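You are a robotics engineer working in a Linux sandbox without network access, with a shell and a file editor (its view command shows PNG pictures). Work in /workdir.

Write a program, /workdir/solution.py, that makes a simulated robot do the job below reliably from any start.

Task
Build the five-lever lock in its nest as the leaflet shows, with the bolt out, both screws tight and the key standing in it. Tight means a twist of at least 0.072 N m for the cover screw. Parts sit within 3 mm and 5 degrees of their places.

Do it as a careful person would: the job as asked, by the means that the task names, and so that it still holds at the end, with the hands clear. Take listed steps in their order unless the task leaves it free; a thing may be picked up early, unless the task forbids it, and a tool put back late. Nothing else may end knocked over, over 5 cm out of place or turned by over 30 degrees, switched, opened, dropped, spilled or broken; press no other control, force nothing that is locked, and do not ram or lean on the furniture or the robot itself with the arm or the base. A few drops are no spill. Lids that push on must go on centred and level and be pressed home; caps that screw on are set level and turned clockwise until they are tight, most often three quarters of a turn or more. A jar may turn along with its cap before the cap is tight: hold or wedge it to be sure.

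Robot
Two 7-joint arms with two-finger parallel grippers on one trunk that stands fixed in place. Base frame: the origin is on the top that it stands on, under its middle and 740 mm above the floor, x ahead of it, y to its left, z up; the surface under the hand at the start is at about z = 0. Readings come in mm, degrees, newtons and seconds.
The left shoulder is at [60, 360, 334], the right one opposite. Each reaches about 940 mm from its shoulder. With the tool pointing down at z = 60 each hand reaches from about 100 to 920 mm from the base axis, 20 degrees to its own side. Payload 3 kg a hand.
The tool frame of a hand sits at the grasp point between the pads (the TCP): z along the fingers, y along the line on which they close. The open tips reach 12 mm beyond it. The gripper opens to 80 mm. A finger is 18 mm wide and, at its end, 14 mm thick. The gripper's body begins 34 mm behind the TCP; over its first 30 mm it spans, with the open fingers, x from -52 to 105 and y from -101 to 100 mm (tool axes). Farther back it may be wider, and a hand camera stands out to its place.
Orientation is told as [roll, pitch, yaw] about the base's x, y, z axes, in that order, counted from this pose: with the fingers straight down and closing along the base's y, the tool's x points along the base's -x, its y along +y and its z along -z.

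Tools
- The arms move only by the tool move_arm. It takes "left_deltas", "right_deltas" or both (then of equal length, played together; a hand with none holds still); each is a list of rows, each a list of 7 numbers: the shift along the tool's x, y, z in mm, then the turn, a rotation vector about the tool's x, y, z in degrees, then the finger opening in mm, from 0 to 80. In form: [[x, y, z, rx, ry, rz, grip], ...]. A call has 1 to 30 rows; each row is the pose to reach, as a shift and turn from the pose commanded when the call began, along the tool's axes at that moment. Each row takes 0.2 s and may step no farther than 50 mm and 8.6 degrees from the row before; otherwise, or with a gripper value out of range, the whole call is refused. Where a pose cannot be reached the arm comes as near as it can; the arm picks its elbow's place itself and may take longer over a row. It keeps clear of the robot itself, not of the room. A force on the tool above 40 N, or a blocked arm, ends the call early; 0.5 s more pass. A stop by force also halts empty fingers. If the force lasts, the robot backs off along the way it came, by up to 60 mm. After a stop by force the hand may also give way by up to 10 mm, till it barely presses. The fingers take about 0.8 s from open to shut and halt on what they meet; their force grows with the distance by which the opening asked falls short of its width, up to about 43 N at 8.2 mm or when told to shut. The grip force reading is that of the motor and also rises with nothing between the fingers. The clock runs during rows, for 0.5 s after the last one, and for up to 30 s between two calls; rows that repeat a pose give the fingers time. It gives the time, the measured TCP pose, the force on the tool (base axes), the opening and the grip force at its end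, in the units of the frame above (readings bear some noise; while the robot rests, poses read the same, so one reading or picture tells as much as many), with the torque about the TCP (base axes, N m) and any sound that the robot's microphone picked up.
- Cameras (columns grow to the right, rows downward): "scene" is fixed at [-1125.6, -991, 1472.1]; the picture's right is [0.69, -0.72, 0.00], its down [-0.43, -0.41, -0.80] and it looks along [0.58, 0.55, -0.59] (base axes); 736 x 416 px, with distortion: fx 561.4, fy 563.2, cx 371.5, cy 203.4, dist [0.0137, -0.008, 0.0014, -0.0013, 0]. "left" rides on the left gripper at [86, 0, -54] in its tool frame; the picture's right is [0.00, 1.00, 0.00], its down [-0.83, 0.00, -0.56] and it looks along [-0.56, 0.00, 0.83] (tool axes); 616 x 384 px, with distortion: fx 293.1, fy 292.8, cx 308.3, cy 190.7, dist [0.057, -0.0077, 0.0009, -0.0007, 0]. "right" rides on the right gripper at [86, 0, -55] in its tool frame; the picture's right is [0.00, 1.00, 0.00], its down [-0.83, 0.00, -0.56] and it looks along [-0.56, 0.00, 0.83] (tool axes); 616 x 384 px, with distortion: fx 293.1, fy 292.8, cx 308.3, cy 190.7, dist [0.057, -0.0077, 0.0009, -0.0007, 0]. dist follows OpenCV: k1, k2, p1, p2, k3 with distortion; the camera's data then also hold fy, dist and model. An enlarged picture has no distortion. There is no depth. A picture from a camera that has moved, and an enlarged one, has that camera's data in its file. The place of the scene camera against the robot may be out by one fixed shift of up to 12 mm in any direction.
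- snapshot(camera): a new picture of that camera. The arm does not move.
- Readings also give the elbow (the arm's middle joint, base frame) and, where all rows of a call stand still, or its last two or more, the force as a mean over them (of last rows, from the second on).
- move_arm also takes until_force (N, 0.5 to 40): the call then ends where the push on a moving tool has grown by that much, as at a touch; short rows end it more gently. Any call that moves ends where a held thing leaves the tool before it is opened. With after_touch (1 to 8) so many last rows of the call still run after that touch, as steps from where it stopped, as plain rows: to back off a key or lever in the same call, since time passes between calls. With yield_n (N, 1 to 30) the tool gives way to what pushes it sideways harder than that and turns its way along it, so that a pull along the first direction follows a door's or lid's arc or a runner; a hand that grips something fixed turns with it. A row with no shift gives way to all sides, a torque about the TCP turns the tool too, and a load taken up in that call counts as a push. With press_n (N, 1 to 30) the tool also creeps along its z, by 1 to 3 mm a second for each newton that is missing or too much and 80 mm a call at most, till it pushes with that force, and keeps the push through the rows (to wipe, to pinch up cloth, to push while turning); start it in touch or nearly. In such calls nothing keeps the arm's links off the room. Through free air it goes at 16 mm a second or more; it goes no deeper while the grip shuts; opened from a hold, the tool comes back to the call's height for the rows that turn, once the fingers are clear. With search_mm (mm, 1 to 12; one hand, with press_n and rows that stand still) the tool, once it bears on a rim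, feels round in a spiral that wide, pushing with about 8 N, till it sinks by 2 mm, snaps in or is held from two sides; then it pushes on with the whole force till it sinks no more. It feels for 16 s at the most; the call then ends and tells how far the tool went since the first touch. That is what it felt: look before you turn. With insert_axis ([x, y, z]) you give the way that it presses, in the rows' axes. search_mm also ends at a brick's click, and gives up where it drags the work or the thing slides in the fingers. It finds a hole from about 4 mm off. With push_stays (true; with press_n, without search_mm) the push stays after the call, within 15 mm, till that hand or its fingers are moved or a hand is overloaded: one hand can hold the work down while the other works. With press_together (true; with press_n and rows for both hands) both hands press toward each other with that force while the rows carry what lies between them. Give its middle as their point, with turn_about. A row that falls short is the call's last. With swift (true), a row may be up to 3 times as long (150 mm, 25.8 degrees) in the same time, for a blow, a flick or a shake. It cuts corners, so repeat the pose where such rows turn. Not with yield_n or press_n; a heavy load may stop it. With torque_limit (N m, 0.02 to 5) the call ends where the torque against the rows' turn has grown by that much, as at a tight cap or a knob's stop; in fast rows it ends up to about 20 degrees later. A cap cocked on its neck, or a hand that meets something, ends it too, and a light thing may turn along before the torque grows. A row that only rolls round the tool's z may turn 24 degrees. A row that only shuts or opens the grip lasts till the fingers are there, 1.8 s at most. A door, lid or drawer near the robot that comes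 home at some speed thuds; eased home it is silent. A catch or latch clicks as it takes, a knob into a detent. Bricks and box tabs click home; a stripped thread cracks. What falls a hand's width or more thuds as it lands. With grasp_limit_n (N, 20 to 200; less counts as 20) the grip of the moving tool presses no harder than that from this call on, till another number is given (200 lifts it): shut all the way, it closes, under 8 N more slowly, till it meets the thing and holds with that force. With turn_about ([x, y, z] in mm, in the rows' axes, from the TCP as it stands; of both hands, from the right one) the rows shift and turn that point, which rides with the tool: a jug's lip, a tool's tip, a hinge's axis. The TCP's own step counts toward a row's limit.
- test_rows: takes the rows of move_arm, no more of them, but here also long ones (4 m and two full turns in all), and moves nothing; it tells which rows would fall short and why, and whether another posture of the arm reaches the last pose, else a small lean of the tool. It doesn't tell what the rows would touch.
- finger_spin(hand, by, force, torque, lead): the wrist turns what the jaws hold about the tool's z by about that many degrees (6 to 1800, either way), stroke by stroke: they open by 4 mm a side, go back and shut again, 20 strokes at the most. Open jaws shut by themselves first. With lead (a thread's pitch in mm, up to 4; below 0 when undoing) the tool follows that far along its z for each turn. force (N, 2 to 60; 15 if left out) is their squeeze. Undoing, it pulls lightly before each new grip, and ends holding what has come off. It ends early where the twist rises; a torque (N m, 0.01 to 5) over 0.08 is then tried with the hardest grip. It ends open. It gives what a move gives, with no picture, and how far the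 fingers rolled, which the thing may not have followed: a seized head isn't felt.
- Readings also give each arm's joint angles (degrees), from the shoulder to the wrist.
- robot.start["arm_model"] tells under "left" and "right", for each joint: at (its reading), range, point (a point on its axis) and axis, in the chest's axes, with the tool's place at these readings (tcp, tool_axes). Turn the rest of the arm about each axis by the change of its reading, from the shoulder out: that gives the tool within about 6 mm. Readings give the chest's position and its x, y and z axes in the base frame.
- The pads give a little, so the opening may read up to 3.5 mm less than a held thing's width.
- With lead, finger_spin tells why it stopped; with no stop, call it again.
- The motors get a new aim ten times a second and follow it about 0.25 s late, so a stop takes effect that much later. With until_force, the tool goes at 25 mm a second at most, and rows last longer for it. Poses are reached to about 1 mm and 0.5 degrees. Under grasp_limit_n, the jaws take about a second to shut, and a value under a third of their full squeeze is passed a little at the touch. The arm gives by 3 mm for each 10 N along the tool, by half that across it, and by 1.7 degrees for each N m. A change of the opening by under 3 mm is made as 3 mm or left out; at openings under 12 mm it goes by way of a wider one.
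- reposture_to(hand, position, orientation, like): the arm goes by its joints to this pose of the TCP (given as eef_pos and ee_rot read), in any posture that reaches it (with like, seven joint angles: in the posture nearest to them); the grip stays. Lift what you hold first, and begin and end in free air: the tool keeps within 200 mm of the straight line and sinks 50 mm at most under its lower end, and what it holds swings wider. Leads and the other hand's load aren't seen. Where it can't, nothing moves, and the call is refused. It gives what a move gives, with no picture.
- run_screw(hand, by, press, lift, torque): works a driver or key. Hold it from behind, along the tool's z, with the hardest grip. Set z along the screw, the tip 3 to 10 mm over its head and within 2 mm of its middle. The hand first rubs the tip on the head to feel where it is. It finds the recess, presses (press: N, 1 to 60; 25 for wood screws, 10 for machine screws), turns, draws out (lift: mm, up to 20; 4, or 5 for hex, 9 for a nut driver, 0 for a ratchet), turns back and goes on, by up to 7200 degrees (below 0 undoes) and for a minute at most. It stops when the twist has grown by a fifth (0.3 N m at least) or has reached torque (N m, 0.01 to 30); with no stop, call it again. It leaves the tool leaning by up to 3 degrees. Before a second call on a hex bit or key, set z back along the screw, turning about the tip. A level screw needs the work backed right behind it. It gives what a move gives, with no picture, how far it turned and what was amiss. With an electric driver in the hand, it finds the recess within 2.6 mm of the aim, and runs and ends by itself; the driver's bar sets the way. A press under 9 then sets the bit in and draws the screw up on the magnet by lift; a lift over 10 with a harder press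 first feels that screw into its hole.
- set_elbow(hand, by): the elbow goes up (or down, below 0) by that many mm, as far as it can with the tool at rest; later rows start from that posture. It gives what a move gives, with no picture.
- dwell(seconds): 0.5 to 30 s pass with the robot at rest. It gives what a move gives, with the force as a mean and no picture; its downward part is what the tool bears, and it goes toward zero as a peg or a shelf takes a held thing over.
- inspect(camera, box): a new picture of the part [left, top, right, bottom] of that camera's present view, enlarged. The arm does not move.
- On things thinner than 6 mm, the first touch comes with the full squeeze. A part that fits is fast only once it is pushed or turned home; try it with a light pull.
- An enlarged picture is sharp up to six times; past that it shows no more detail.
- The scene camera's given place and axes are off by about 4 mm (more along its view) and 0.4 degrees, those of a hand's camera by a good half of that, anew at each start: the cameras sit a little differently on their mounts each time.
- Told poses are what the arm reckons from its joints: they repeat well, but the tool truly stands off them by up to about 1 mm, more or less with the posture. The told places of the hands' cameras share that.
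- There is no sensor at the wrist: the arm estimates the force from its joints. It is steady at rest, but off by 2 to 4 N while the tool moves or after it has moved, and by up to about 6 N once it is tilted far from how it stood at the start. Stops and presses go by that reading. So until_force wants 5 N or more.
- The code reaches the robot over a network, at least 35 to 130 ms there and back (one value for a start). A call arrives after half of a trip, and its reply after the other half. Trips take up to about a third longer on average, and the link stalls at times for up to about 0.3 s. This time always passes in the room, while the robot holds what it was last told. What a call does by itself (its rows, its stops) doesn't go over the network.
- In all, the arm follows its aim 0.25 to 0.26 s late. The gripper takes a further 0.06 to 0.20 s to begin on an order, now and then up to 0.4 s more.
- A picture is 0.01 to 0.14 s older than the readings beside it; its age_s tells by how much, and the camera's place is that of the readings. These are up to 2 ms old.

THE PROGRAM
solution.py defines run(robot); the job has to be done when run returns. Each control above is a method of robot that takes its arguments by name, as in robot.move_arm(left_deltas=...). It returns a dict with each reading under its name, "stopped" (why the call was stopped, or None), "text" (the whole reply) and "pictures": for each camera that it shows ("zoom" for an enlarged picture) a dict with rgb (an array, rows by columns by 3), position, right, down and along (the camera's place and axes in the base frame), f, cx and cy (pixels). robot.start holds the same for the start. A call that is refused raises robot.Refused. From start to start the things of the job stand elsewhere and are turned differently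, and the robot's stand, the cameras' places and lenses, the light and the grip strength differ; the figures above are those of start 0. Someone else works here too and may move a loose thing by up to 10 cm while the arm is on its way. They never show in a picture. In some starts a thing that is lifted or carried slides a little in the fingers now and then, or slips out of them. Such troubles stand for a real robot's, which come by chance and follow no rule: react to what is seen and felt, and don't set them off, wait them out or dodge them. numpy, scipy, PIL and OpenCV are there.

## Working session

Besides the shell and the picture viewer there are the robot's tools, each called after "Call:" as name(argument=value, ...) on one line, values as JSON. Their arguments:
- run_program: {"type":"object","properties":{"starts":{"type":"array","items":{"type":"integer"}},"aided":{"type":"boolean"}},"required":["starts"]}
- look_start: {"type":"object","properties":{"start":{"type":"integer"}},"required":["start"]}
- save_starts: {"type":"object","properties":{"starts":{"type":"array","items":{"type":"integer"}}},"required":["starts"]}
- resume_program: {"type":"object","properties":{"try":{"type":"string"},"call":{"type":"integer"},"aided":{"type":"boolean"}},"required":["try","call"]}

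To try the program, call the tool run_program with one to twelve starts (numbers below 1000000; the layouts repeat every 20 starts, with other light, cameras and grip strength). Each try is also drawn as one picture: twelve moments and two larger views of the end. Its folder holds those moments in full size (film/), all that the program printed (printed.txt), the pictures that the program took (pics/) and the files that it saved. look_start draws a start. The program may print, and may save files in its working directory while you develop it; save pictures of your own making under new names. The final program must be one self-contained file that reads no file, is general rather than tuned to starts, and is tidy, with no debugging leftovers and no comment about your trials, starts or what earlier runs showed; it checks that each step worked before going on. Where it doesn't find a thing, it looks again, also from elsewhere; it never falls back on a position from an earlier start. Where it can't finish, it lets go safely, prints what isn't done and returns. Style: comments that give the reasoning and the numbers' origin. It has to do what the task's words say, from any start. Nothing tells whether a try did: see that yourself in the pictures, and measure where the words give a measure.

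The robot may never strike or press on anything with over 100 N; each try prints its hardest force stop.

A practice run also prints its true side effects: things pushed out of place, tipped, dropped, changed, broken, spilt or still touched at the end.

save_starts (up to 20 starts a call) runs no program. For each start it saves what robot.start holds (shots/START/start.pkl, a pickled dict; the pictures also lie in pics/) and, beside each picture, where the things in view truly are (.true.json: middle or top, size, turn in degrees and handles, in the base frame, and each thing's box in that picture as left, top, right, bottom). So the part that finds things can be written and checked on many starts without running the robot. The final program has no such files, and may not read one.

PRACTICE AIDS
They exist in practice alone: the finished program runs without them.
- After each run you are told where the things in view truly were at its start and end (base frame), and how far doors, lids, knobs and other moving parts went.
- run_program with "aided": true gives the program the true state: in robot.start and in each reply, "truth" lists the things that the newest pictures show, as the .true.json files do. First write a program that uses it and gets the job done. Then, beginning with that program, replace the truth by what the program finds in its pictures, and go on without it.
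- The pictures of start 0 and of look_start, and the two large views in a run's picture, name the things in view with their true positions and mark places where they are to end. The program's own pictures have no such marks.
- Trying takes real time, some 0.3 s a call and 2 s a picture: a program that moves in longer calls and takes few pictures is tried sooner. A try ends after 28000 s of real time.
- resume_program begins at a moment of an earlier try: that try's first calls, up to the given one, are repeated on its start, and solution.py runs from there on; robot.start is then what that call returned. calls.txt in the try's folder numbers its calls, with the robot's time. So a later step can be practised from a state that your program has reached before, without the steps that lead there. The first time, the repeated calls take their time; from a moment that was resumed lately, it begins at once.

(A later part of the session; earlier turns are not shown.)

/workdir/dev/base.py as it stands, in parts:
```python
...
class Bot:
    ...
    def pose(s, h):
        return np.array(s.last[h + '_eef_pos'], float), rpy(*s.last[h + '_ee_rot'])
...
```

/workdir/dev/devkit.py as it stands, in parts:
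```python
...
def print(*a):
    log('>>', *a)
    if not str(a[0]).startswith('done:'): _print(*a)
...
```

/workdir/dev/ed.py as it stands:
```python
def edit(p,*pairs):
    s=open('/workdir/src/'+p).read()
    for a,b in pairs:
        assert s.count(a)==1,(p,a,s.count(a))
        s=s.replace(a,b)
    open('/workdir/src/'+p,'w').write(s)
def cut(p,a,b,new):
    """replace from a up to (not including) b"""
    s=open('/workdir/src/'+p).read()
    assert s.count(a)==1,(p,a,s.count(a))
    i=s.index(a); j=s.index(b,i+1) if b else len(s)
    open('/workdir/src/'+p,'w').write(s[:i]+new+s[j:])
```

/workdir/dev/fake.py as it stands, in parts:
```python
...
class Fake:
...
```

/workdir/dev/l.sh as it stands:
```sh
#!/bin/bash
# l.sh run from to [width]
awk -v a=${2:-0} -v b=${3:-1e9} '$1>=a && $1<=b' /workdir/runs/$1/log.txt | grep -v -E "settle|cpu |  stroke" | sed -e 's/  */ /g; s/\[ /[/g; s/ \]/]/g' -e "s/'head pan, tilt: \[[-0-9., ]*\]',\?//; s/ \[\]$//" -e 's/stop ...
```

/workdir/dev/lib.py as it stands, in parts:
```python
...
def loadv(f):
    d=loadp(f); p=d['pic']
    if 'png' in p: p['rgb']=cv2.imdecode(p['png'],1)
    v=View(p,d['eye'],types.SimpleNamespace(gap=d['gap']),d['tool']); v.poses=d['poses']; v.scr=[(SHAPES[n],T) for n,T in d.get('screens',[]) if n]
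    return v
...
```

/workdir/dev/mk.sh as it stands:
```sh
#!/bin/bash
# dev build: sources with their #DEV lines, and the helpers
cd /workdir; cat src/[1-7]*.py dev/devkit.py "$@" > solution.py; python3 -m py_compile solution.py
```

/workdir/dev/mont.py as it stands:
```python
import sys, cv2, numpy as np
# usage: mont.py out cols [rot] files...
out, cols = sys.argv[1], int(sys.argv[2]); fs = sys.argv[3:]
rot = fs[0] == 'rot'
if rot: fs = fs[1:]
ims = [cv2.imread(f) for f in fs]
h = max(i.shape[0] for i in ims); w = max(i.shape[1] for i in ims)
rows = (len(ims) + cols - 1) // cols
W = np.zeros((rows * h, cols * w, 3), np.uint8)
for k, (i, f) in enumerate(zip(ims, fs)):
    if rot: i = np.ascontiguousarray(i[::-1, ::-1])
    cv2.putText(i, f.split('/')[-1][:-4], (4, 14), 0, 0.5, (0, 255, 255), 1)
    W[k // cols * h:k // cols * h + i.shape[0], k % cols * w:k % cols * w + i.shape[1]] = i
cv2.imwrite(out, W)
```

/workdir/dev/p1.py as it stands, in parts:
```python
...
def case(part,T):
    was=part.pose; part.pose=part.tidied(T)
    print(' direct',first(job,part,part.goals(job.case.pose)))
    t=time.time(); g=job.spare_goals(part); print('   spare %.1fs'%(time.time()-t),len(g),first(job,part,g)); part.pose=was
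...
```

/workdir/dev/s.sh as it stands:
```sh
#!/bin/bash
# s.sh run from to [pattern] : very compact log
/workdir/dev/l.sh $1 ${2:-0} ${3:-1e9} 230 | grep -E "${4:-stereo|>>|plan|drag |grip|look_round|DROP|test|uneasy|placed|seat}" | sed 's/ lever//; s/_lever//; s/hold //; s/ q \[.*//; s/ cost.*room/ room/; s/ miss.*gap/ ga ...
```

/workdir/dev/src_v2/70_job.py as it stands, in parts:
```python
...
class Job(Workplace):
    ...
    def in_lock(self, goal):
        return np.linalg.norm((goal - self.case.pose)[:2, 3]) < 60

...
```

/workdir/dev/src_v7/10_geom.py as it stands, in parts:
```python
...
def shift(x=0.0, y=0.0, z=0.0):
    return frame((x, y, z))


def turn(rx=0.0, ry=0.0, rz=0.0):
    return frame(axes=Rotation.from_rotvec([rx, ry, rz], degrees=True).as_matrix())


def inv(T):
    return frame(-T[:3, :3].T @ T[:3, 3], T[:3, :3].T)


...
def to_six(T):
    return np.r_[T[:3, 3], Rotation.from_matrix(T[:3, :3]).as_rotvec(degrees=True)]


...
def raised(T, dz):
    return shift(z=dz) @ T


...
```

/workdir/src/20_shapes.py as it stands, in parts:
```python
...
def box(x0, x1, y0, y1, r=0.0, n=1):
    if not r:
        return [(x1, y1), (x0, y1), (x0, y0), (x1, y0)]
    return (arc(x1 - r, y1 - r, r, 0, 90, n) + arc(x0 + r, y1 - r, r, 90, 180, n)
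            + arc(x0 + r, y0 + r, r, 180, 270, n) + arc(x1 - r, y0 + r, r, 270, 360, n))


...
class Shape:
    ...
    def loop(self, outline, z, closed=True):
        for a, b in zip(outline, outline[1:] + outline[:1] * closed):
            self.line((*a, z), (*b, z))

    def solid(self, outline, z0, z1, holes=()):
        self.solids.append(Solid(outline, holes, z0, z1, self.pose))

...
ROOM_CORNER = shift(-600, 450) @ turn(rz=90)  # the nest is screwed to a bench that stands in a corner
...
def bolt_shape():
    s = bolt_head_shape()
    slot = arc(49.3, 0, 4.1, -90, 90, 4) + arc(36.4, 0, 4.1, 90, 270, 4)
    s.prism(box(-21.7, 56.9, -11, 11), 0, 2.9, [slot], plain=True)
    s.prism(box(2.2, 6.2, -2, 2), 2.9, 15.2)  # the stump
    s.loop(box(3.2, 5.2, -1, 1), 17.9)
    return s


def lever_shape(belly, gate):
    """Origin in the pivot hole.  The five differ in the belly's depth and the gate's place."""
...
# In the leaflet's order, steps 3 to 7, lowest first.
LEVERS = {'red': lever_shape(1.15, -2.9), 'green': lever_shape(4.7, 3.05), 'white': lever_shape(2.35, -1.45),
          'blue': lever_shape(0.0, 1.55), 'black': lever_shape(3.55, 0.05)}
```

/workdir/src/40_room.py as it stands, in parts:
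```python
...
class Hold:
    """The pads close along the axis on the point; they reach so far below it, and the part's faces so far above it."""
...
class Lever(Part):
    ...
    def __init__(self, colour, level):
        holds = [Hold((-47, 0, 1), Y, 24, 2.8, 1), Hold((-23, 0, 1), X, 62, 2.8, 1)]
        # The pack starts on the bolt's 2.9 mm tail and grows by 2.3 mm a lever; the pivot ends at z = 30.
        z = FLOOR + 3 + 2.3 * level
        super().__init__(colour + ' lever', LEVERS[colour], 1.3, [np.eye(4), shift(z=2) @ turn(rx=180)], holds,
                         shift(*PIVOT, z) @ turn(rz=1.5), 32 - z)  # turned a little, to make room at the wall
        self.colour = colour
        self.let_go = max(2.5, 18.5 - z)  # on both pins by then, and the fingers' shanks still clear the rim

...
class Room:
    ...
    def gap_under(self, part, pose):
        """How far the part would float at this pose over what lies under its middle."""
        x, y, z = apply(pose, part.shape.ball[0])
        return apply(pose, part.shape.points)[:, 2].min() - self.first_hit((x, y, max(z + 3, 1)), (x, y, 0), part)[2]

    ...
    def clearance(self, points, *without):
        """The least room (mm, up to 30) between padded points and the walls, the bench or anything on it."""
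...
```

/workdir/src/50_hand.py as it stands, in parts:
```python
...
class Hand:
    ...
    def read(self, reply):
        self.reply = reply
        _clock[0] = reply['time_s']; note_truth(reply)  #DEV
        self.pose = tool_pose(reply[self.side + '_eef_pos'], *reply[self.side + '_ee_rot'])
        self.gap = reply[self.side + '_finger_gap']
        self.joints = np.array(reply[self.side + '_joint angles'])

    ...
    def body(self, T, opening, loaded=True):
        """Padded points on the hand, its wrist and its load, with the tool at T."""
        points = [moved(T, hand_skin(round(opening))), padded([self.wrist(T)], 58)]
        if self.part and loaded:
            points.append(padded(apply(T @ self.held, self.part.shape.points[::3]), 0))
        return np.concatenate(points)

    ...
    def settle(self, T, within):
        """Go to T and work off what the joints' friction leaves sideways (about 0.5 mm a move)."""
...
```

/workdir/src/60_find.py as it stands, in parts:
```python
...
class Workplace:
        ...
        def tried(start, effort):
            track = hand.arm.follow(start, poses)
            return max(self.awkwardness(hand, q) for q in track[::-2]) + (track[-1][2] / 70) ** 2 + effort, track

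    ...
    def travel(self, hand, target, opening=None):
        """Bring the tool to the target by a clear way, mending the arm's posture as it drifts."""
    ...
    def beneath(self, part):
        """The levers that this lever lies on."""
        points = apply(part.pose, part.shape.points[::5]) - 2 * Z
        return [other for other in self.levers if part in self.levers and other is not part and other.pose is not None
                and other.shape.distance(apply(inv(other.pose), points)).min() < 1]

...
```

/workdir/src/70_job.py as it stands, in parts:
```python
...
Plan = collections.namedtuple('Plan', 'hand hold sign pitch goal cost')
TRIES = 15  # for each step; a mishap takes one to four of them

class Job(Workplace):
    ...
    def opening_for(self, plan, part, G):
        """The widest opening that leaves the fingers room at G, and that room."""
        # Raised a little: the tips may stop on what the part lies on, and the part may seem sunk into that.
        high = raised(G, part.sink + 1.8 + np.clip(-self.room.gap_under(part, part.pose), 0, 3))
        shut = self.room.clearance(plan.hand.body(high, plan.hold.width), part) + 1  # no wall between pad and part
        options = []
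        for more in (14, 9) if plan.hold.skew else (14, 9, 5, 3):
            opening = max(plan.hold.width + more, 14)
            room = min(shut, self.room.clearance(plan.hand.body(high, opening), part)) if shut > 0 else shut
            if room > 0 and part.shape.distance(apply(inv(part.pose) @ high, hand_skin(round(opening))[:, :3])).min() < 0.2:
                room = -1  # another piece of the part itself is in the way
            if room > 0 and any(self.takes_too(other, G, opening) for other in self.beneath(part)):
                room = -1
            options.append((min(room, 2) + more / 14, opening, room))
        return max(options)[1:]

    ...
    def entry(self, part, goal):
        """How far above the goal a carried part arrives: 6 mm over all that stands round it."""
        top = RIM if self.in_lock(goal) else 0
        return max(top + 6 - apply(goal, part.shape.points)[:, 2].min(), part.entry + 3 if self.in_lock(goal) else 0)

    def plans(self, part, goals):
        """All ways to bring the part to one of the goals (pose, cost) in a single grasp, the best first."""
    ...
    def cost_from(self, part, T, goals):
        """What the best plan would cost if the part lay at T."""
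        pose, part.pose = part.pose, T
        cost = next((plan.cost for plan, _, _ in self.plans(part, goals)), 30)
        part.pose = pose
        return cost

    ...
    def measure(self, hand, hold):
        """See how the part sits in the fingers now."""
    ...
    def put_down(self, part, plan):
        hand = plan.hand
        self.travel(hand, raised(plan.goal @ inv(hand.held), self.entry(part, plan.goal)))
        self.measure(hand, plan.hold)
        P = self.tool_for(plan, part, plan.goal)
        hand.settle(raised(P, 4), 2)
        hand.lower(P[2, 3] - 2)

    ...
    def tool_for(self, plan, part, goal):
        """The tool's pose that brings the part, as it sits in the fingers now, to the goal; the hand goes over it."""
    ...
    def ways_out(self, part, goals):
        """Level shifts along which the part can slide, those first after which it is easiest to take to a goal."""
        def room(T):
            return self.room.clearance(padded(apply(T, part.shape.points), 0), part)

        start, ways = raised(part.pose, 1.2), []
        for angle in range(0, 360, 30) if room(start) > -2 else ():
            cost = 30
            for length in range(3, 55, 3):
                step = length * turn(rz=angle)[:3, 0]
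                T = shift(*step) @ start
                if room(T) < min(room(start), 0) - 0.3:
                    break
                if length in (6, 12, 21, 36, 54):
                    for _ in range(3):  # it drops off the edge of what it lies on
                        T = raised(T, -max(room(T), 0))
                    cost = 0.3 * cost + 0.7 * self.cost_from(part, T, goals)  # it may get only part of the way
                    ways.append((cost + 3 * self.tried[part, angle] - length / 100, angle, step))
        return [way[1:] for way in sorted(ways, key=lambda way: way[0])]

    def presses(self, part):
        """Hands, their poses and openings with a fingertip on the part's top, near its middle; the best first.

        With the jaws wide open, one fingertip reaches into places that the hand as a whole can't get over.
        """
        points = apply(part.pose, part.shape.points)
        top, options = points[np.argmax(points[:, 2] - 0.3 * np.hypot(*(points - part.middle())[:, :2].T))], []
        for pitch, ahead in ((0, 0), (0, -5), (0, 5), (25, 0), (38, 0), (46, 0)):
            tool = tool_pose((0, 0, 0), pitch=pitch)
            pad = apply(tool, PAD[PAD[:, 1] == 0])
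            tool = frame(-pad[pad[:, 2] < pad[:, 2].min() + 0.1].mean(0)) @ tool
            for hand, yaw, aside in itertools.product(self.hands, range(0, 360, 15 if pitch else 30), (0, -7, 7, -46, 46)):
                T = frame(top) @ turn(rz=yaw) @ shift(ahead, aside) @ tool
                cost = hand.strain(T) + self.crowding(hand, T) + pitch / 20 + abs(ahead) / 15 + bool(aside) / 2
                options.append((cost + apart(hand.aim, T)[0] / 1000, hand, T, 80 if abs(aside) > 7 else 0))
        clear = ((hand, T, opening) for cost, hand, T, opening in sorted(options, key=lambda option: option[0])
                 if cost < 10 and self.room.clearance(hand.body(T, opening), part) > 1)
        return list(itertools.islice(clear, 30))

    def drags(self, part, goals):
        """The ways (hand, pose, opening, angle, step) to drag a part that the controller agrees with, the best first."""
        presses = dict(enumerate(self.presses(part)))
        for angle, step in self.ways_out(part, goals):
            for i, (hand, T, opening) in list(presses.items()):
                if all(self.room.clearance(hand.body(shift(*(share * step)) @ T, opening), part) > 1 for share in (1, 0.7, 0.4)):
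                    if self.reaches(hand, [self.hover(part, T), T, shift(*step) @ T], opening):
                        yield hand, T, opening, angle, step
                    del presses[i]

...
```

```bash
cd /workdir; for s in 3 4 7; do echo "--- $s"; t0=$(grep "DROP white" runs/057_start$s/log.txt | awk '{print $1}'); t1=$(grep "===== put in blue" runs/057_start$s/log.txt | awk '{print $1}'); dev/s.sh 057_start$s $t0 $t1 "stereo|>>|plan|drag|grip|DROP|placed|seat|pressed" 150 | head -38; done
```

```text
--- 3
 218.8 PRACTICE DROP white None [-4.18 -5.96 19.09 0.05 -0.18 2.31]
 220.1 >> practice drop of the white
 229.8 044_white_stereo q 0.99 [300.33 69.98 18.93 0.12 -0.03 -82.85] flat
 229.8 plan white left (-47, 0, 1) pitch 20 yaw -83 -> -89 lean 20 room 1.0 1.1 
 237.0 047_white_stereo q 0.94 [301.36 70.4 19.12 0.08 -0.08 -82.89] flat
 242.1 >> the fingers met something above the white
 251.8 050_white_stereo q 0.99 [299.16 69.94 18.8 -0.08 0.05 -82.71] flat
 251.8 plan white left (-47, 0, 1) pitch 20 yaw -83 -> -89 lean 20 room 0.8 1.1 
 259.3 053_white_stereo q 0.94 [300.44 70.22 18.9 0.03 -0.16 -82.62] flat
 262.4 >> the fingers met something above the white
 271.9 056_white_stereo q 0.99 [299.71 70.02 19.09 0.11 -0.1 -82.89] flat
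 271.9 plan white right (-47, 0, 1) pitch 30 yaw 97 -> 92 lean 30 room 1.0 0.9 
 290.2 >> the white needs another grasp
 293.4 >> no hand can grasp the white
 324.9 061_white_stereo q 0.98 [300.55 69.07 18.74 -0.02 -0.09 -83.05] flat
 324.9 plan white left (-47, 0, 1) pitch 20 yaw -83 -> -89 lean 20 room 0.6 1.1 
 343.4 >> the white needs another grasp
 346.6 plan white right (-47, 0, 1) pitch 30 yaw 97 -> 91 lean 30 room 1.7 0.9 
 368.4 065_white_stereo q 0.91 [300.01 69.86 18.56 -0.07 0.05 -83.28] flat
 368.4 >> the white needs another grasp
 371.7 plan white left (-47, 0, 1) pitch 10 yaw -83 -> -89 lean 10 room 1.0 1.0 
 390.9 067_white_stereo q 0.95 [300.72 69.92 18.72 -0.07 -0.35 -82.9] flat
 396.2 grip short 0.5 gap 22.9 28.5
 407.4 seat off [0.37 0.51 0.18]
 409.7 placed white off [-0.31 0.15 0.05 0.52 0.24 1.16]
 409.7 >> done: put in the white
 409.7 plan blue left (-47, 0, 1) pitch 30 yaw -1 -> -89 lean 30 room 6.5 1.1 
--- 4
 459.3 PRACTICE DROP white None [1.15 -4.94 18.72 -0.13 -0.19 -1.96]
 460.7 >> practice drop of the white
 470.9 069_white_stereo q 0.98 [294.97 17.95 18.59 0.11 -0.09 -111.94] flat
 470.9 >> no hand can grasp the white
 503.5 073_white_stereo q 0.92 [294.91 18.07 20.21 0.16 0.04 -112.07] flat
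 503.5 >> no hand can grasp the white
 535.6 077_white_stereo q 0.95 [295.04 18.01 19.96 0.12 -0.01 -112.04] flat
 535.6 >> no hand can grasp the white
 569.9 081_white_stereo q 0.98 [294.93 18.01 18.92 0.15 -0.07 -111.93] flat
 569.9 >> no hand can grasp the white
 603.4 085_white_stereo q 0.97 [294.9 17.95 18.22 -0.01 -0.15 -111.96] flat
 603.4 >> no hand can grasp the white
 636.0 089_white_stereo q 0.97 [294.92 18.06 19.75 0.12 -0.02 -112.03] flat
 636.0 >> no hand can grasp the white
 668.7 093_white_stereo q 0.98 [294.99 17.9 19.12 0.09 -0.11 -111.98] flat
 668.7 >> no hand can grasp the white
 668.7 >> GAVE UP could not put in the white
 668.7 >> done: put in the white
 668.7 plan blue left (-47, 0, 1) pitch 30 yaw -1 -> -88 lean 30 room 5.5 1.1 
--- 7
 409.9 PRACTICE DROP white None [3.89 -2.2 18.96 -0.01 0.03 1.83]
 411.3 >> practice drop of the white
 421.3 061_white_stereo q 0.97 [288.65 108.63 13.22 15.73 -5.92 -101.45] TILTED (flat 0.66)
 421.3 drag white left [0. 12. 0.] from [304.59 131.05 33.11] yaw -150 lean 0 0
 458.9 pressed left [305.1 130.4 32.] gap 0.0 19.0
 460.3 dragged left [304.1 141.7 31.9] gap 0.0 18.9
 471.2 065_white_stereo q 0.87 [285.64 120.73 16.81 14.03 -13.9 -102.87] TILTED (flat 0.66)
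 471.2 drag white left [5.2 3. 0.] from [301.78 141.44 35.12] yaw -120 lean 0 0
 508.5 pressed left [301.7 142. 32.1] gap 0.0 17.4
 509.7 dragged left [306.2 144.6 32.2] gap 0.0 17.5
 519.6 069_white_stereo q 0.97 [288.78 123.18 15.28 12.44 -10.36 -103.78] TILTED (flat 0.84)
 519.6 plan white right (-47, 0, 1) pitch 20 yaw 70 -> 91 lean 23 room 2.1 0.9 
 540.0 072_white_stereo q 0.77 [289.9 122.94 14.78 12.74 -9.81 -104.12] TILTED (flat 0.57)
 546.9 >> the fingers met something above the white
 559.1 075_white_stereo q 0.96 [288.99 123.31 15.86 13.2 -10.96 -104.34] TILTED (flat 0.74)
 559.1 plan white right (-47, 0, 1) pitch 10 yaw 72 -> 91 lean 13 room 2.4 1.0 
 566.1 078_white_stereo q 0.82 [290.32 123.2 14.62 14.76 -11.65 -104.01] TILTED (flat 0.54)
 571.7 >> the fingers met something above the white
 581.7 081_white_stereo q 0.97 [289.02 123.18 15.37 12.35 -10.47 -104.39] TILTED (flat 0.81)
 581.7 plan white right (-47, 0, 1) pitch 20 yaw 70 -> 91 lean 23 room 2.1 0.9 
 589.9 >> the white needs another grasp
 593.2 drag white right [3. 5.2 0.] from [301.75 140.8 34.13] yaw 30 lean 0 0
 616.2 pressed right [301.8 141.2 32.3] gap 0.0 18.9
 617.4 dragged right [304.9 146.1 32.4] gap 0.0 19.1
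 624.6 086_white_stereo q 0.93 [291.51 128.11 16.09 10.83 -9.56 -102.66] TILTED (flat 0.77)
 624.6 plan white right (-47, 0, 1) pitch 20 yaw 72 -> 91 lean 22 room 1.9 0.9 
 631.8 089_white_stereo q 0.98 [292.23 127.98 16.87 13.16 -12.82 -102.43] TILTED (flat 0.80)
 639.5 >> the fingers met something above the white
 642.5 >> GAVE UP could not put in the white
 642.5 >> done: put in the white
 642.5 plan blue left (-47, 0, 1) pitch 30 yaw -1 -> -89 lean 30 room 5.0 1.1 
```

```bash
cd /workdir/runs; python3 ../dev/mont.py /tmp/m.png 3 057_start3/044*.jpg 057_start4/069*.jpg 057_start7/061*.jpg 057_start3/047*.jpg 057_start7/075*.jpg 057_start7/089*.jpg; grep -B1 "met something" 057_start3/log.txt 057_start7/log.txt | grep '!' | sed 's/  */ /g' | cut -c1-150
```

```text
057_start3/log.txt- 242.1 ! left [295.6 118.2 37.7] miss [-1.04 -0.37 5.55] F [-1.2, 0.0, 1.2] gap 29.9 0.1 q [ 28 15 18 153 -32 33 -7] ["stopped in r
057_start3/log.txt- 262.4 ! left [294.4 118.5 37.7] miss [0.25 0.13 5.47] F [-1.2, -0.5, 2.2] gap 26.8 0.1 q [ 28 15 18 153 -32 33 -7] ["stopped in ro
057_start7/log.txt- 546.9 ! right [297.9 168.2 35.8] miss [-0.6 0.7 5.93] F [0.3, 2.0, 1.9] gap 28.7 0.0 q [ 50 44 22 101 -34 62 19] ["stopped in row 
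057_start7/log.txt- 571.7 ! right [299.1 169.5 35.2] miss [ 0.1 -0.1 6.22] F [-0.3, 1.8, 2.0] gap 26.2 0.1 q [ 51 39 18 110 -39 48 24] ["stopped in ro
057_start7/log.txt- 639.5 ! right [298.7 173.2 34.4] miss [-0.1 0. 3.8] F [-0.1, 0.1, 1.2] gap 26.7 0.0 q [ 51 45 22 100 -37 63 20] ["stopped in row 3
```

View /tmp/m.png

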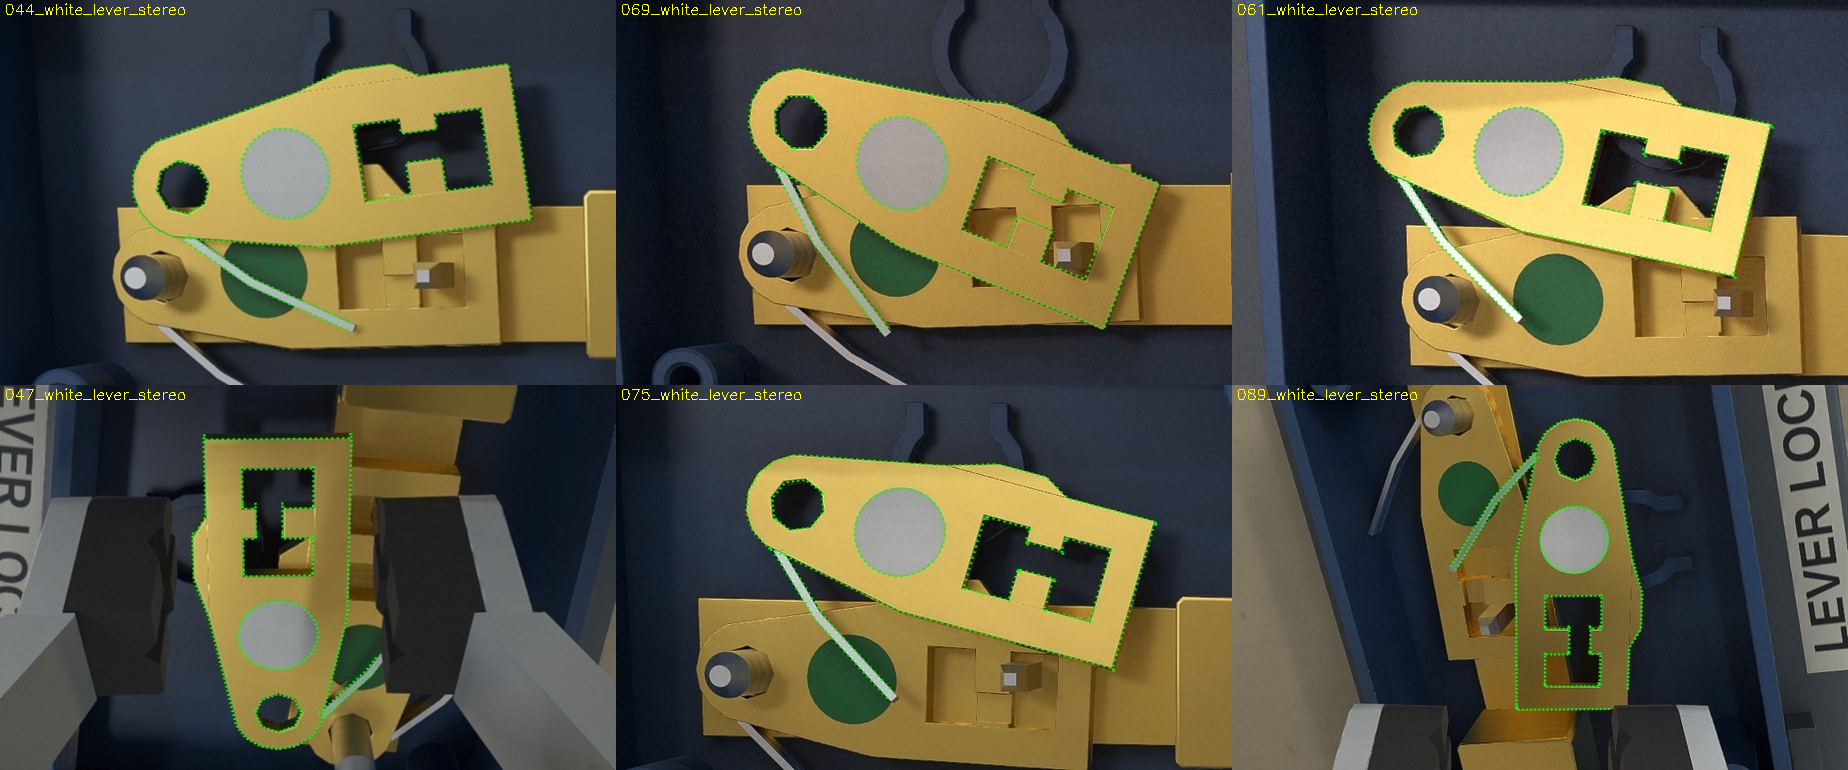

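```bash
cd /workdir; for s in 4; do t0=$(grep "DROP green" runs/057_start$s/log.txt | awk '{print $1}'); t1=$(grep "===== put in white" runs/057_start$s/log.txt | awk '{print $1}'); dev/s.sh 057_start$s $t0 $t1 "stereo|>>|plan|drag|grip|DROP|placed|seat|pressed|under|held" 150 | head -48;  t0=$(grep "DROP blue" runs/057_start$s/log.txt | awk '{print $1}'); t1=$(grep "===== put in black" runs/057_start$s/log.txt | awk '{print $1}'); dev/s.sh 057_start$s $t0 $t1 "stereo|>>|plan|drag|grip|DROP|placed|seat|pressed|under|held" 150 | head -48; done; grep -h -E "drag " runs/057_start[37]/log.txt | cut -c1-120
```

```text
 146.4 PRACTICE DROP green blue [5.96 8.61 14.07 0.06 0.05 8.81]
 147.8 >> practice drop of the green
 156.8 031_green_stereo q 0.87 [337.86 364.17 14.06 -0.2 0.11 7.7] flat
 156.8 032_blue_under q 0.96 [332.51 355.31 11.66 0.01 0. -0.9] change [0.98 -0.59 -0.35 -0.02 -0.01 -0.16]
 156.8 plan green left (-23, 0, 1) pitch 40 yaw -82 -> 180 lean 40 room 2.4 2.7 [335.67 -143. 0. -0. -0. -90.]
 176.6 034_green_stereo q 0.86 [338.24 365.48 14.73 -0.24 0.09 7.68] flat
 176.6 035_blue_under q 0.94 [332.89 356.6 12.27 0.01 0.01 -0.93] change [0.36 1.3 0.61 0. 0. -0.03]
 182.2 grip short 0.2 gap 59.8 44.6
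 192.4 036_green_held q 0.71 [334.83 -142.14 9.66 -7.78 0.71 -90.62] change [-1.54 0.04 -1.83 -4.15 -5.71 1.8]
 192.4 >> the green has slid too far in the fingers
 214.2 039_green_stereo q 0.86 [337.77 365.01 15.12 -0.1 0.14 7.71] flat
 214.2 040_blue_under q 0.95 [334.87 355.75 12.61 0.02 -0.03 -0.88] change [2. -0.82 0.34 0.01 -0.04 0.05]
 214.2 plan green left (-23, 0, 1) pitch 40 yaw -82 -> 180 lean 40 room 2.0 2.7 [335.67 -143. 0. -0. -0. -90.]
 232.7 042_green_stereo q 0.85 [338.25 366.19 14.66 -0.22 0.12 7.63] flat
 232.7 043_blue_under q 0.95 [335.28 356.9 12.35 0.04 -0.02 -0.95] change [0.39 1.15 -0.27 0.02 0.01 -0.07]
 238.8 grip short 0.3 gap 60.3 44.8
 248.8 044_green_held q 0.91 [336.21 -143.12 9.57 -5.53 -2.8 -90.01] change [-1.91 -0.04 -2.11 -5.32 -2. 1.98]
 248.8 >> the green has slid too far in the fingers
 273.7 047_green_stereo q 0.85 [337.11 364.03 14.39 -0.13 0.08 7.73] flat
 273.7 048_blue_under q 0.95 [335.34 355.84 11.98 0.08 0. -0.9] change [0.08 -1.06 -0.37 0.04 0.02 0.05]
 273.7 drag green left [-46.77 27. 0.] from [311.94 366.32 30.69] yaw -30 lean 25 0
 310.1 pressed left [312.2 366.3 31.3] gap 0.0 35.2
 311.5 dragged left [311.1 367.6 31.1] gap 0.0 34.8
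 318.3 051_green_stereo q 0.85 [333.5 365.95 14.83 -0.03 0.04 8.19] flat
 318.3 052_blue_under q 0.95 [333.26 356.51 12.33 0.13 0.02 -0.83] change [-2.09 0.64 0.35 0.06 0.02 0.06]
 318.3 drag green left [-27. 46.77 0.] from [308.01 367.17 30.51] yaw -15 lean 25 0
 354.2 pressed left [307.8 366.7 31.2] gap 0.0 34.5
 357.8 dragged left [280.1 414. 29.1] gap 0.0 35.2
 364.9 055_green_stereo q 0.88 [302.69 396.95 16.6 -2.25 -18.15 -8.9] TILTED (flat 0.35)
 364.9 plan green right (-47, 0, 1) pitch 10 yaw 171 -> 91 lean 8 room 3.8 0.9 
 370.4 plan green right (-47, 0, 1) pitch 20 yaw 171 -> 91 lean 2 room 1.9 0.9 
 370.4 plan green left (-47, 0, 1) pitch 30 yaw -10 -> -120 lean 48 room 2.4 1.7 [324.75 -137.75 0. -0. -0. -120.]
 391.6 057_green_stereo q 0.88 [302.57 397.2 18.07 1.55 -19.32 -8.] TILTED (flat 0.44)
 397.6 grip short 0.8 gap 22.7 45.1
 409.2 058_green_held q 0.81 [322.48 -136.99 4.26 0.67 1.74 -119.96] change [-0.95 -0.13 0. 0.86 1.02 -0.33]
 413.9 plan green left (-47, 0, 1) pitch 20 yaw -120 -> -89 lean 20 room 4.0 1.0 
 418.2 060_green_stereo q 0.91 [323.49 -136.54 0.76 0.37 0.04 -120.21] flat
 424.0 grip short 1.7 gap 22.7 45.1
 430.4 063_green_held q 0.97 [314.07 16. 38.3 -0.2 -0.73 -88.85] change [-0.49 0.02 -0.01 -0.32 -0.52 0.26]
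 437.5 seat off [0.24 -0.5 0.84]
 440.1 placed green off [-0.8 0.26 0.29 0.66 0.71 2.]
 440.1 >> done: put in the green
 440.1 plan white left (-47, 0, 1) pitch 20 yaw -8 -> -88 lean 20 room 4.8 1.1 
 725.7 PRACTICE DROP blue black [-8.09 -1.49 14.25 -0.04 0.08 3.19]
 727.5 >> practice drop of the blue
 735.8 103_blue_stereo q 0.89 [323.09 298.33 14.07 0.05 0.08 6.3] flat
 735.8 104_black_under q 0.95 [332.64 300. 11.91 -0.05 0.11 3.09] change [1.1 -0.3 -0.11 -0.08 0.09 0.07]
 735.8 plan blue left (-47, 0, 1) pitch 40 yaw 6 -> -88 lean 40 room 3.2 1.0 
 741.8 106_blue_stereo q 0.89 [322.93 298.45 15.5 0.07 0.02 6.34] flat
 741.8 107_black_under q 0.77 [332.45 300.05 13.07 -0.04 0.19 3.08] change [-0.19 0.06 1.16 0.01 0.07 -0.]
 741.8 >> the blue needs another grasp
 745.6 plan blue right (-47, 0, 1) pitch -10 yaw -174 -> 92 lean 10 room 2.6 1.0 
 771.9 >> the blue needs another grasp
 775.5 plan blue left (-47, 0, 1) pitch 40 yaw 6 -> -88 lean 40 room 3.8 1.0 
 795.4 110_blue_stereo q 0.88 [322.91 298.25 15.32 0.11 -0.22 6.07] flat
 795.4 111_black_under q 0.77 [332.41 299.9 12.91 -0.01 0.08 2.91] change [-0.05 -0.15 -0.16 0.03 -0.11 -0.17]
 795.4 >> the blue needs another grasp
 833.6 drag blue right [-27. -46.77 0.] from [301.48 301.23 29.25] yaw 0 lean 0 0
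 851.4 pressed right [302. 301.5 28.8] gap 0.0 34.9
 855.0 dragged right [275.2 254.3 26.7] gap 0.0 34.5
 876.3 114_blue_stereo q 0.95 [292.79 255.27 14.16 0.48 -15.22 1.67] TILTED (flat 0.37)
 876.3 plan blue right (-47, 0, 1) pitch -10 yaw -178 -> 92 lean 25 room 6.4 0.9 
 898.9 116_blue_stereo q 0.97 [292.01 256.15 14.34 0.9 -15.14 1.7] TILTED (flat 0.32)
 904.9 grip short 0.6 gap 22.7 45.4
 914.8 119_blue_held q 0.94 [313.9 12.47 37.69 -0.44 0.57 -88.84] change [0.84 0.02 -2.09 0.37 -0.01 0.74]
 921.2 seat off [0.32 -0.04 -0.33]
 923.8 placed blue off [-0.51 -0.18 -0.4 0.2 0.02 1.77]
 923.8 >> done: put in the blue
 923.8 plan black left (-47, 0, 1) pitch 30 yaw 3 -> -89 lean 30 room 4.9 1.1 
 491.1   drag black lever left [-18.19  10.5    0.  ] from [323.95  87.38  43.95] yaw 0 lean 0 0
 535.5   drag black lever left [-36.   0.   0.] from [320.    89.95  40.49] yaw 0 lean 0 0
 421.3   drag white lever left [ 0. 12.  0.] from [304.59 131.05  33.11] yaw -150 lean 0 0
 471.2   drag white lever left [5.2 3.  0. ] from [301.78 141.44  35.12] yaw -120 lean 0 0
 593.2   drag white lever right [3.  5.2 0. ] from [301.75 140.8   34.13] yaw 30 lean 0 0
```

```bash
cd /workdir; cat >> dev/fake.py <<'E'
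def job_from(f, layout, name):
    """the job as it stood at a kept picture; name: the part that was fitted in it"""
    job=Job(Fake(layout)); v=loadv(f); left=list(v.scr)
    part=next(p for p in job.parts if p.name==name)
    for thing in job.room.things:
        if thing is part: thing.pose=v.poses[0][1]; continue
        i=next((i for i,(s,T) in enumerate(left) if s is thing.shape),None)
        if i is not None: thing.pose=left.pop(i)[1]
    job.room.corner=job.case.pose@ROOM_CORNER
    job.done={p for p in job.parts if p is not part and p.pose is not None and job.in_lock(p.pose)}
    return job,part
E
cat > /tmp/e3.py <<'E'
exec(open('dev/ed.py').read())
edit('20_shapes.py',("    s.loop(box(3.2, 5.2, -1, 1), 17.9)\n","    s.solid(box(3, 5.4, -1.2, 1.2), 15.2, 17.9)\n    s.loop(box(3.2, 5.2, -1, 1), 17.9)\n"),
("""LEVERS = {'red': lever_shape(1.15, -2.9), 'green': lever_shape(4.7, 3.05), 'white': lever_shape(2.35, -1.45),
          'blue': lever_shape(0.0, 1.55), 'black': lever_shape(3.55, 0.05)}
""","""CUTS = {'red': (1.15, -2.9), 'green': (4.7, 3.05), 'white': (2.35, -1.45), 'blue': (0.0, 1.55), 'black': (3.55, 0.05)}
LEVERS = {colour: lever_shape(*cut) for colour, cut in CUTS.items()}
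"""))
edit('40_room.py',("""        holds = [Hold((-47, 0, 1), Y, 24, 2.8, 1), Hold((-23, 0, 1), X, 62, 2.8, 1)]
""","""        belly = CUTS[colour][0]
        holds = [Hold((-47, 0, 1), Y, 24, 2.8, 1), Hold((-32, -belly / 2, 1), Y, 24 + belly, 2.8, 1), Hold((-23, 0, 1), X, 62, 2.8, 1)]
"""))
edit('70_job.py',("""        # Raised a little: the tips may stop on what the part lies on, and the part may seem sunk into that.
        high = raised(G, part.sink + 1.8 + np.clip(-self.room.gap_under(part, part.pose), 0, 3))
""","""        high = raised(G, part.sink + 1.8)  # the tips may stop on what the part lies on
"""),
("""        self.travel(hand, raised(plan.goal @ inv(hand.held), self.entry(part, plan.goal)))
        self.measure(hand, plan.hold)
        P = self.tool_for(plan, part, plan.goal)
        hand.settle(raised(P, 4), 2)
""","""        P = plan.goal @ inv(hand.held)
        self.travel(hand, raised(P, self.entry(part, plan.goal)))
        self.measure(hand, plan.hold)
        with contextlib.suppress(Trouble):  # a part that has slid too far to be set down level is let go as it is
            P = self.tool_for(plan, part, plan.goal)
        hand.settle(raised(P, 4), 2)
"""))
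E
python3 /tmp/e3.py; cat > dev/p11.py <<'E'
exec(open('/workdir/dev/fake.py').read())
for f,L in (('057_start3/044_white_lever_stereo',3),('057_start4/069_white_lever_stereo',4),('057_start7/061_white_lever_stereo',7),('057_start7/075_white_lever_stereo',7),('057_start7/089_white_lever_stereo',7)):
    job,p=job_from('/workdir/runs/%s.pkl'%f,L,'white lever')
    print(f,to_six(inv(job.case.pose)@p.pose),[o.name for o in job.beneath(p)])
    t=time.time()
    for goals in (p.goals(job.case.pose),[(shift(330,-150)@turn(rz=a),0) for a in (0,90,180,270)]):
      for plan,G,P in itertools.islice(job.plans(p,goals),3):
        print('  ',plan.hand.side,plan.hold.point,plan.pitch,'%.1f'%plan.cost,np.round(job.opening_for(plan,p,G),1), job.in_lock(plan.goal))
    print('   %.1f s'%(time.time()-t))
    if len(sys.argv)>1:
        t=time.time(); print('   presses',len(job.presses(p)),'ways',[(a,round(np.linalg.norm(s))) for a,s in job.ways_out(p,[(shift(330,-150)@turn(rz=a),0) for a in (0,90,180,270)])][:12],'%.1f s'%(time.time()-t))
E
OPENBLAS_NUM_THREADS=1 python3 dev/p11.py x
```

```text
057_start3/044_white_lever_stereo [29.27 -2.91 18.59  0.14  0.02  7.16] ['green lever']
   left (-47, 0, 1) 20 4.7 [27.   0.6] True
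   left (-47, 0, 1) 30 5.5 [27.   0.5] True
   left (-47, 0, 1) 40 6.5 [27.   0.5] True
   left (-47, 0, 1) 20 3.2 [27.   0.6] False
   left (-47, 0, 1) 20 3.6 [27.   0.6] False
   left (-47, 0, 1) 20 3.7 [27.   0.6] False
   2.3 s
   presses 0 ways [(180, 12), (120, 12), (60, 6), (90, 6), (270, 6), (150, 6), (120, 6), (180, 6), (150, 12), (210, 12), (240, 12), (210, 6)] 12.8 s
057_start4/069_white_lever_stereo [ 31.16  -8.02  18.32   0.18   0.05 -21.97] ['red lever', 'green lever']
   left (-32, -1.175, 1) 20 5.5 [31.4  1.7] True
   right (-32, -1.175, 1) 20 5.7 [35.4  1.6] True
   left (-32, -1.175, 1) 10 5.8 [35.4  1.8] True
   left (-32, -1.175, 1) 20 3.7 [31.4  1.7] False
   right (-32, -1.175, 1) 20 3.8 [35.4  1.6] False
   right (-32, -1.175, 1) 20 3.8 [35.4  1.6] False
   3.1 s
   presses 30 ways [(30, 6)] 1.6 s
057_start7/061_white_lever_stereo [ 39.26 -14.7   13.12  13.38   6.1  -11.79] ['green lever']
   1.5 s
   presses 30 ways [(90, 21), (120, 21), (90, 12), (120, 12), (150, 12), (180, 12), (210, 12), (60, 6), (90, 6), (120, 6), (150, 6), (180, 6)] 8.6 s
057_start7/075_white_lever_stereo [ 24.59 -13.32  15.96  14.88   1.35 -14.68] ['green lever']
   2.0 s
   presses 30 ways [(60, 6), (240, 21), (150, 12), (180, 12), (210, 12), (240, 12), (90, 6), (120, 6), (150, 6), (180, 6), (210, 6), (240, 6)] 8.1 s
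057_start7/089_white_lever_stereo [ 20.2   -9.99  17.02  16.07   0.28 -12.59] ['green lever']
   1.8 s
   presses 30 ways [(180, 21), (210, 21), (240, 21), (180, 12), (210, 12), (240, 12), (150, 6), (180, 6), (210, 6), (240, 6)] 6.3 s
```

```bash
cd /workdir; cat > /tmp/e4.py <<'E'
exec(open('dev/ed.py').read())
cut('70_job.py',"        start, ways = raised(part.pose, 1.2), []","    def presses(self, part):","""        start, ways = raised(part.pose, 1.2), []
        up = part.pose[:3, :3] @ max((rest[2, :3] for rest in part.rests), key=lambda up: up @ part.pose[2, :3])
        for angle in range(0, 360, 30):
            way, cost = turn(rz=angle)[:3, 0], 30
            slope = np.clip(-up @ way, 0, 0.4)  # it rides up what it leans on
            ways.append((cost + 3 * self.tried[part, angle] + 5, angle, 12 * way))  # where it can't slide, it may turn
            for length in range(3, 55, 3):
                T = shift(*(length * way + min(length * slope, 6) * Z)) @ start
                if room(T) < min(room(start), 0) - 0.3:
                    break
                if length in (6, 12, 21, 36, 54):
                    for _ in range(3):  # it drops off the edge of what it lies on
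                        T = raised(T, -max(room(T), 0))
                    cost = 0.3 * cost + 0.7 * self.cost_from(part, T, goals)  # it may get only part of the way
                    ways.append((cost + 3 * self.tried[part, angle] - length / 100, angle, length * way))
        return [way[1:] for way in sorted(ways, key=lambda way: way[0])]

""")
edit('70_job.py',("if cost < 10 and self.room.clearance(hand.body(T, opening), part) > 1)","if cost < 10 and self.room.clearance(hand.body(raised(T, 1.2), opening), part) > 1)"),
("""                if all(self.room.clearance(hand.body(shift(*(share * step)) @ T, opening), part) > 1 for share in (1, 0.7, 0.4)):
""","""                track = (shift(*(share * step + 1.2 * Z)) @ T for share in (1, 0.7, 0.4))
                if all(self.room.clearance(hand.body(U, opening), part) > 1 for U in track):
"""),
("TRIES = 15  # for each step; a mishap takes one to four of them","TRIES = 30  # for each step; most mishaps take one to four of them"))
E
python3 /tmp/e4.py; OPENBLAS_NUM_THREADS=1 python3 dev/p11.py x | grep -E "057|presses"
```

```text
057_start3/044_white_lever_stereo [29.27 -2.91 18.59  0.14  0.02  7.16] ['green lever']
   presses 30 ways [(180, 12), (120, 12), (60, 6), (90, 6), (270, 6), (150, 6), (120, 6), (180, 6), (150, 12), (210, 12), (240, 12), (210, 6)] 9.0 s
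057_start4/069_white_lever_stereo [ 31.16  -8.02  18.32   0.18   0.05 -21.97] ['red lever', 'green lever']
   presses 30 ways [(30, 6), (0, 12), (30, 12), (60, 12), (90, 12), (120, 12), (150, 12), (180, 12), (210, 12), (240, 12), (270, 12), (300, 12)] 1.4 s
057_start7/061_white_lever_stereo [ 39.26 -14.7   13.12  13.38   6.1  -11.79] ['green lever']
   presses 30 ways [(90, 21), (120, 21), (90, 12), (120, 12), (150, 12), (180, 12), (210, 12), (60, 6), (90, 6), (120, 6), (150, 6), (180, 6)] 8.7 s
057_start7/075_white_lever_stereo [ 24.59 -13.32  15.96  14.88   1.35 -14.68] ['green lever']
   presses 30 ways [(60, 6), (240, 21), (150, 12), (180, 12), (210, 12), (240, 12), (90, 6), (120, 6), (150, 6), (180, 6), (210, 6), (240, 6)] 8.1 s
057_start7/089_white_lever_stereo [ 20.2   -9.99  17.02  16.07   0.28 -12.59] ['green lever']
   presses 30 ways [(180, 21), (210, 21), (240, 21), (180, 12), (210, 12), (240, 12), (150, 6), (180, 6), (210, 6), (240, 6), (0, 12), (30, 12)] 7.1 s
```

```bash
cd /workdir; dev/mk.sh
```

```text
(no output)
```

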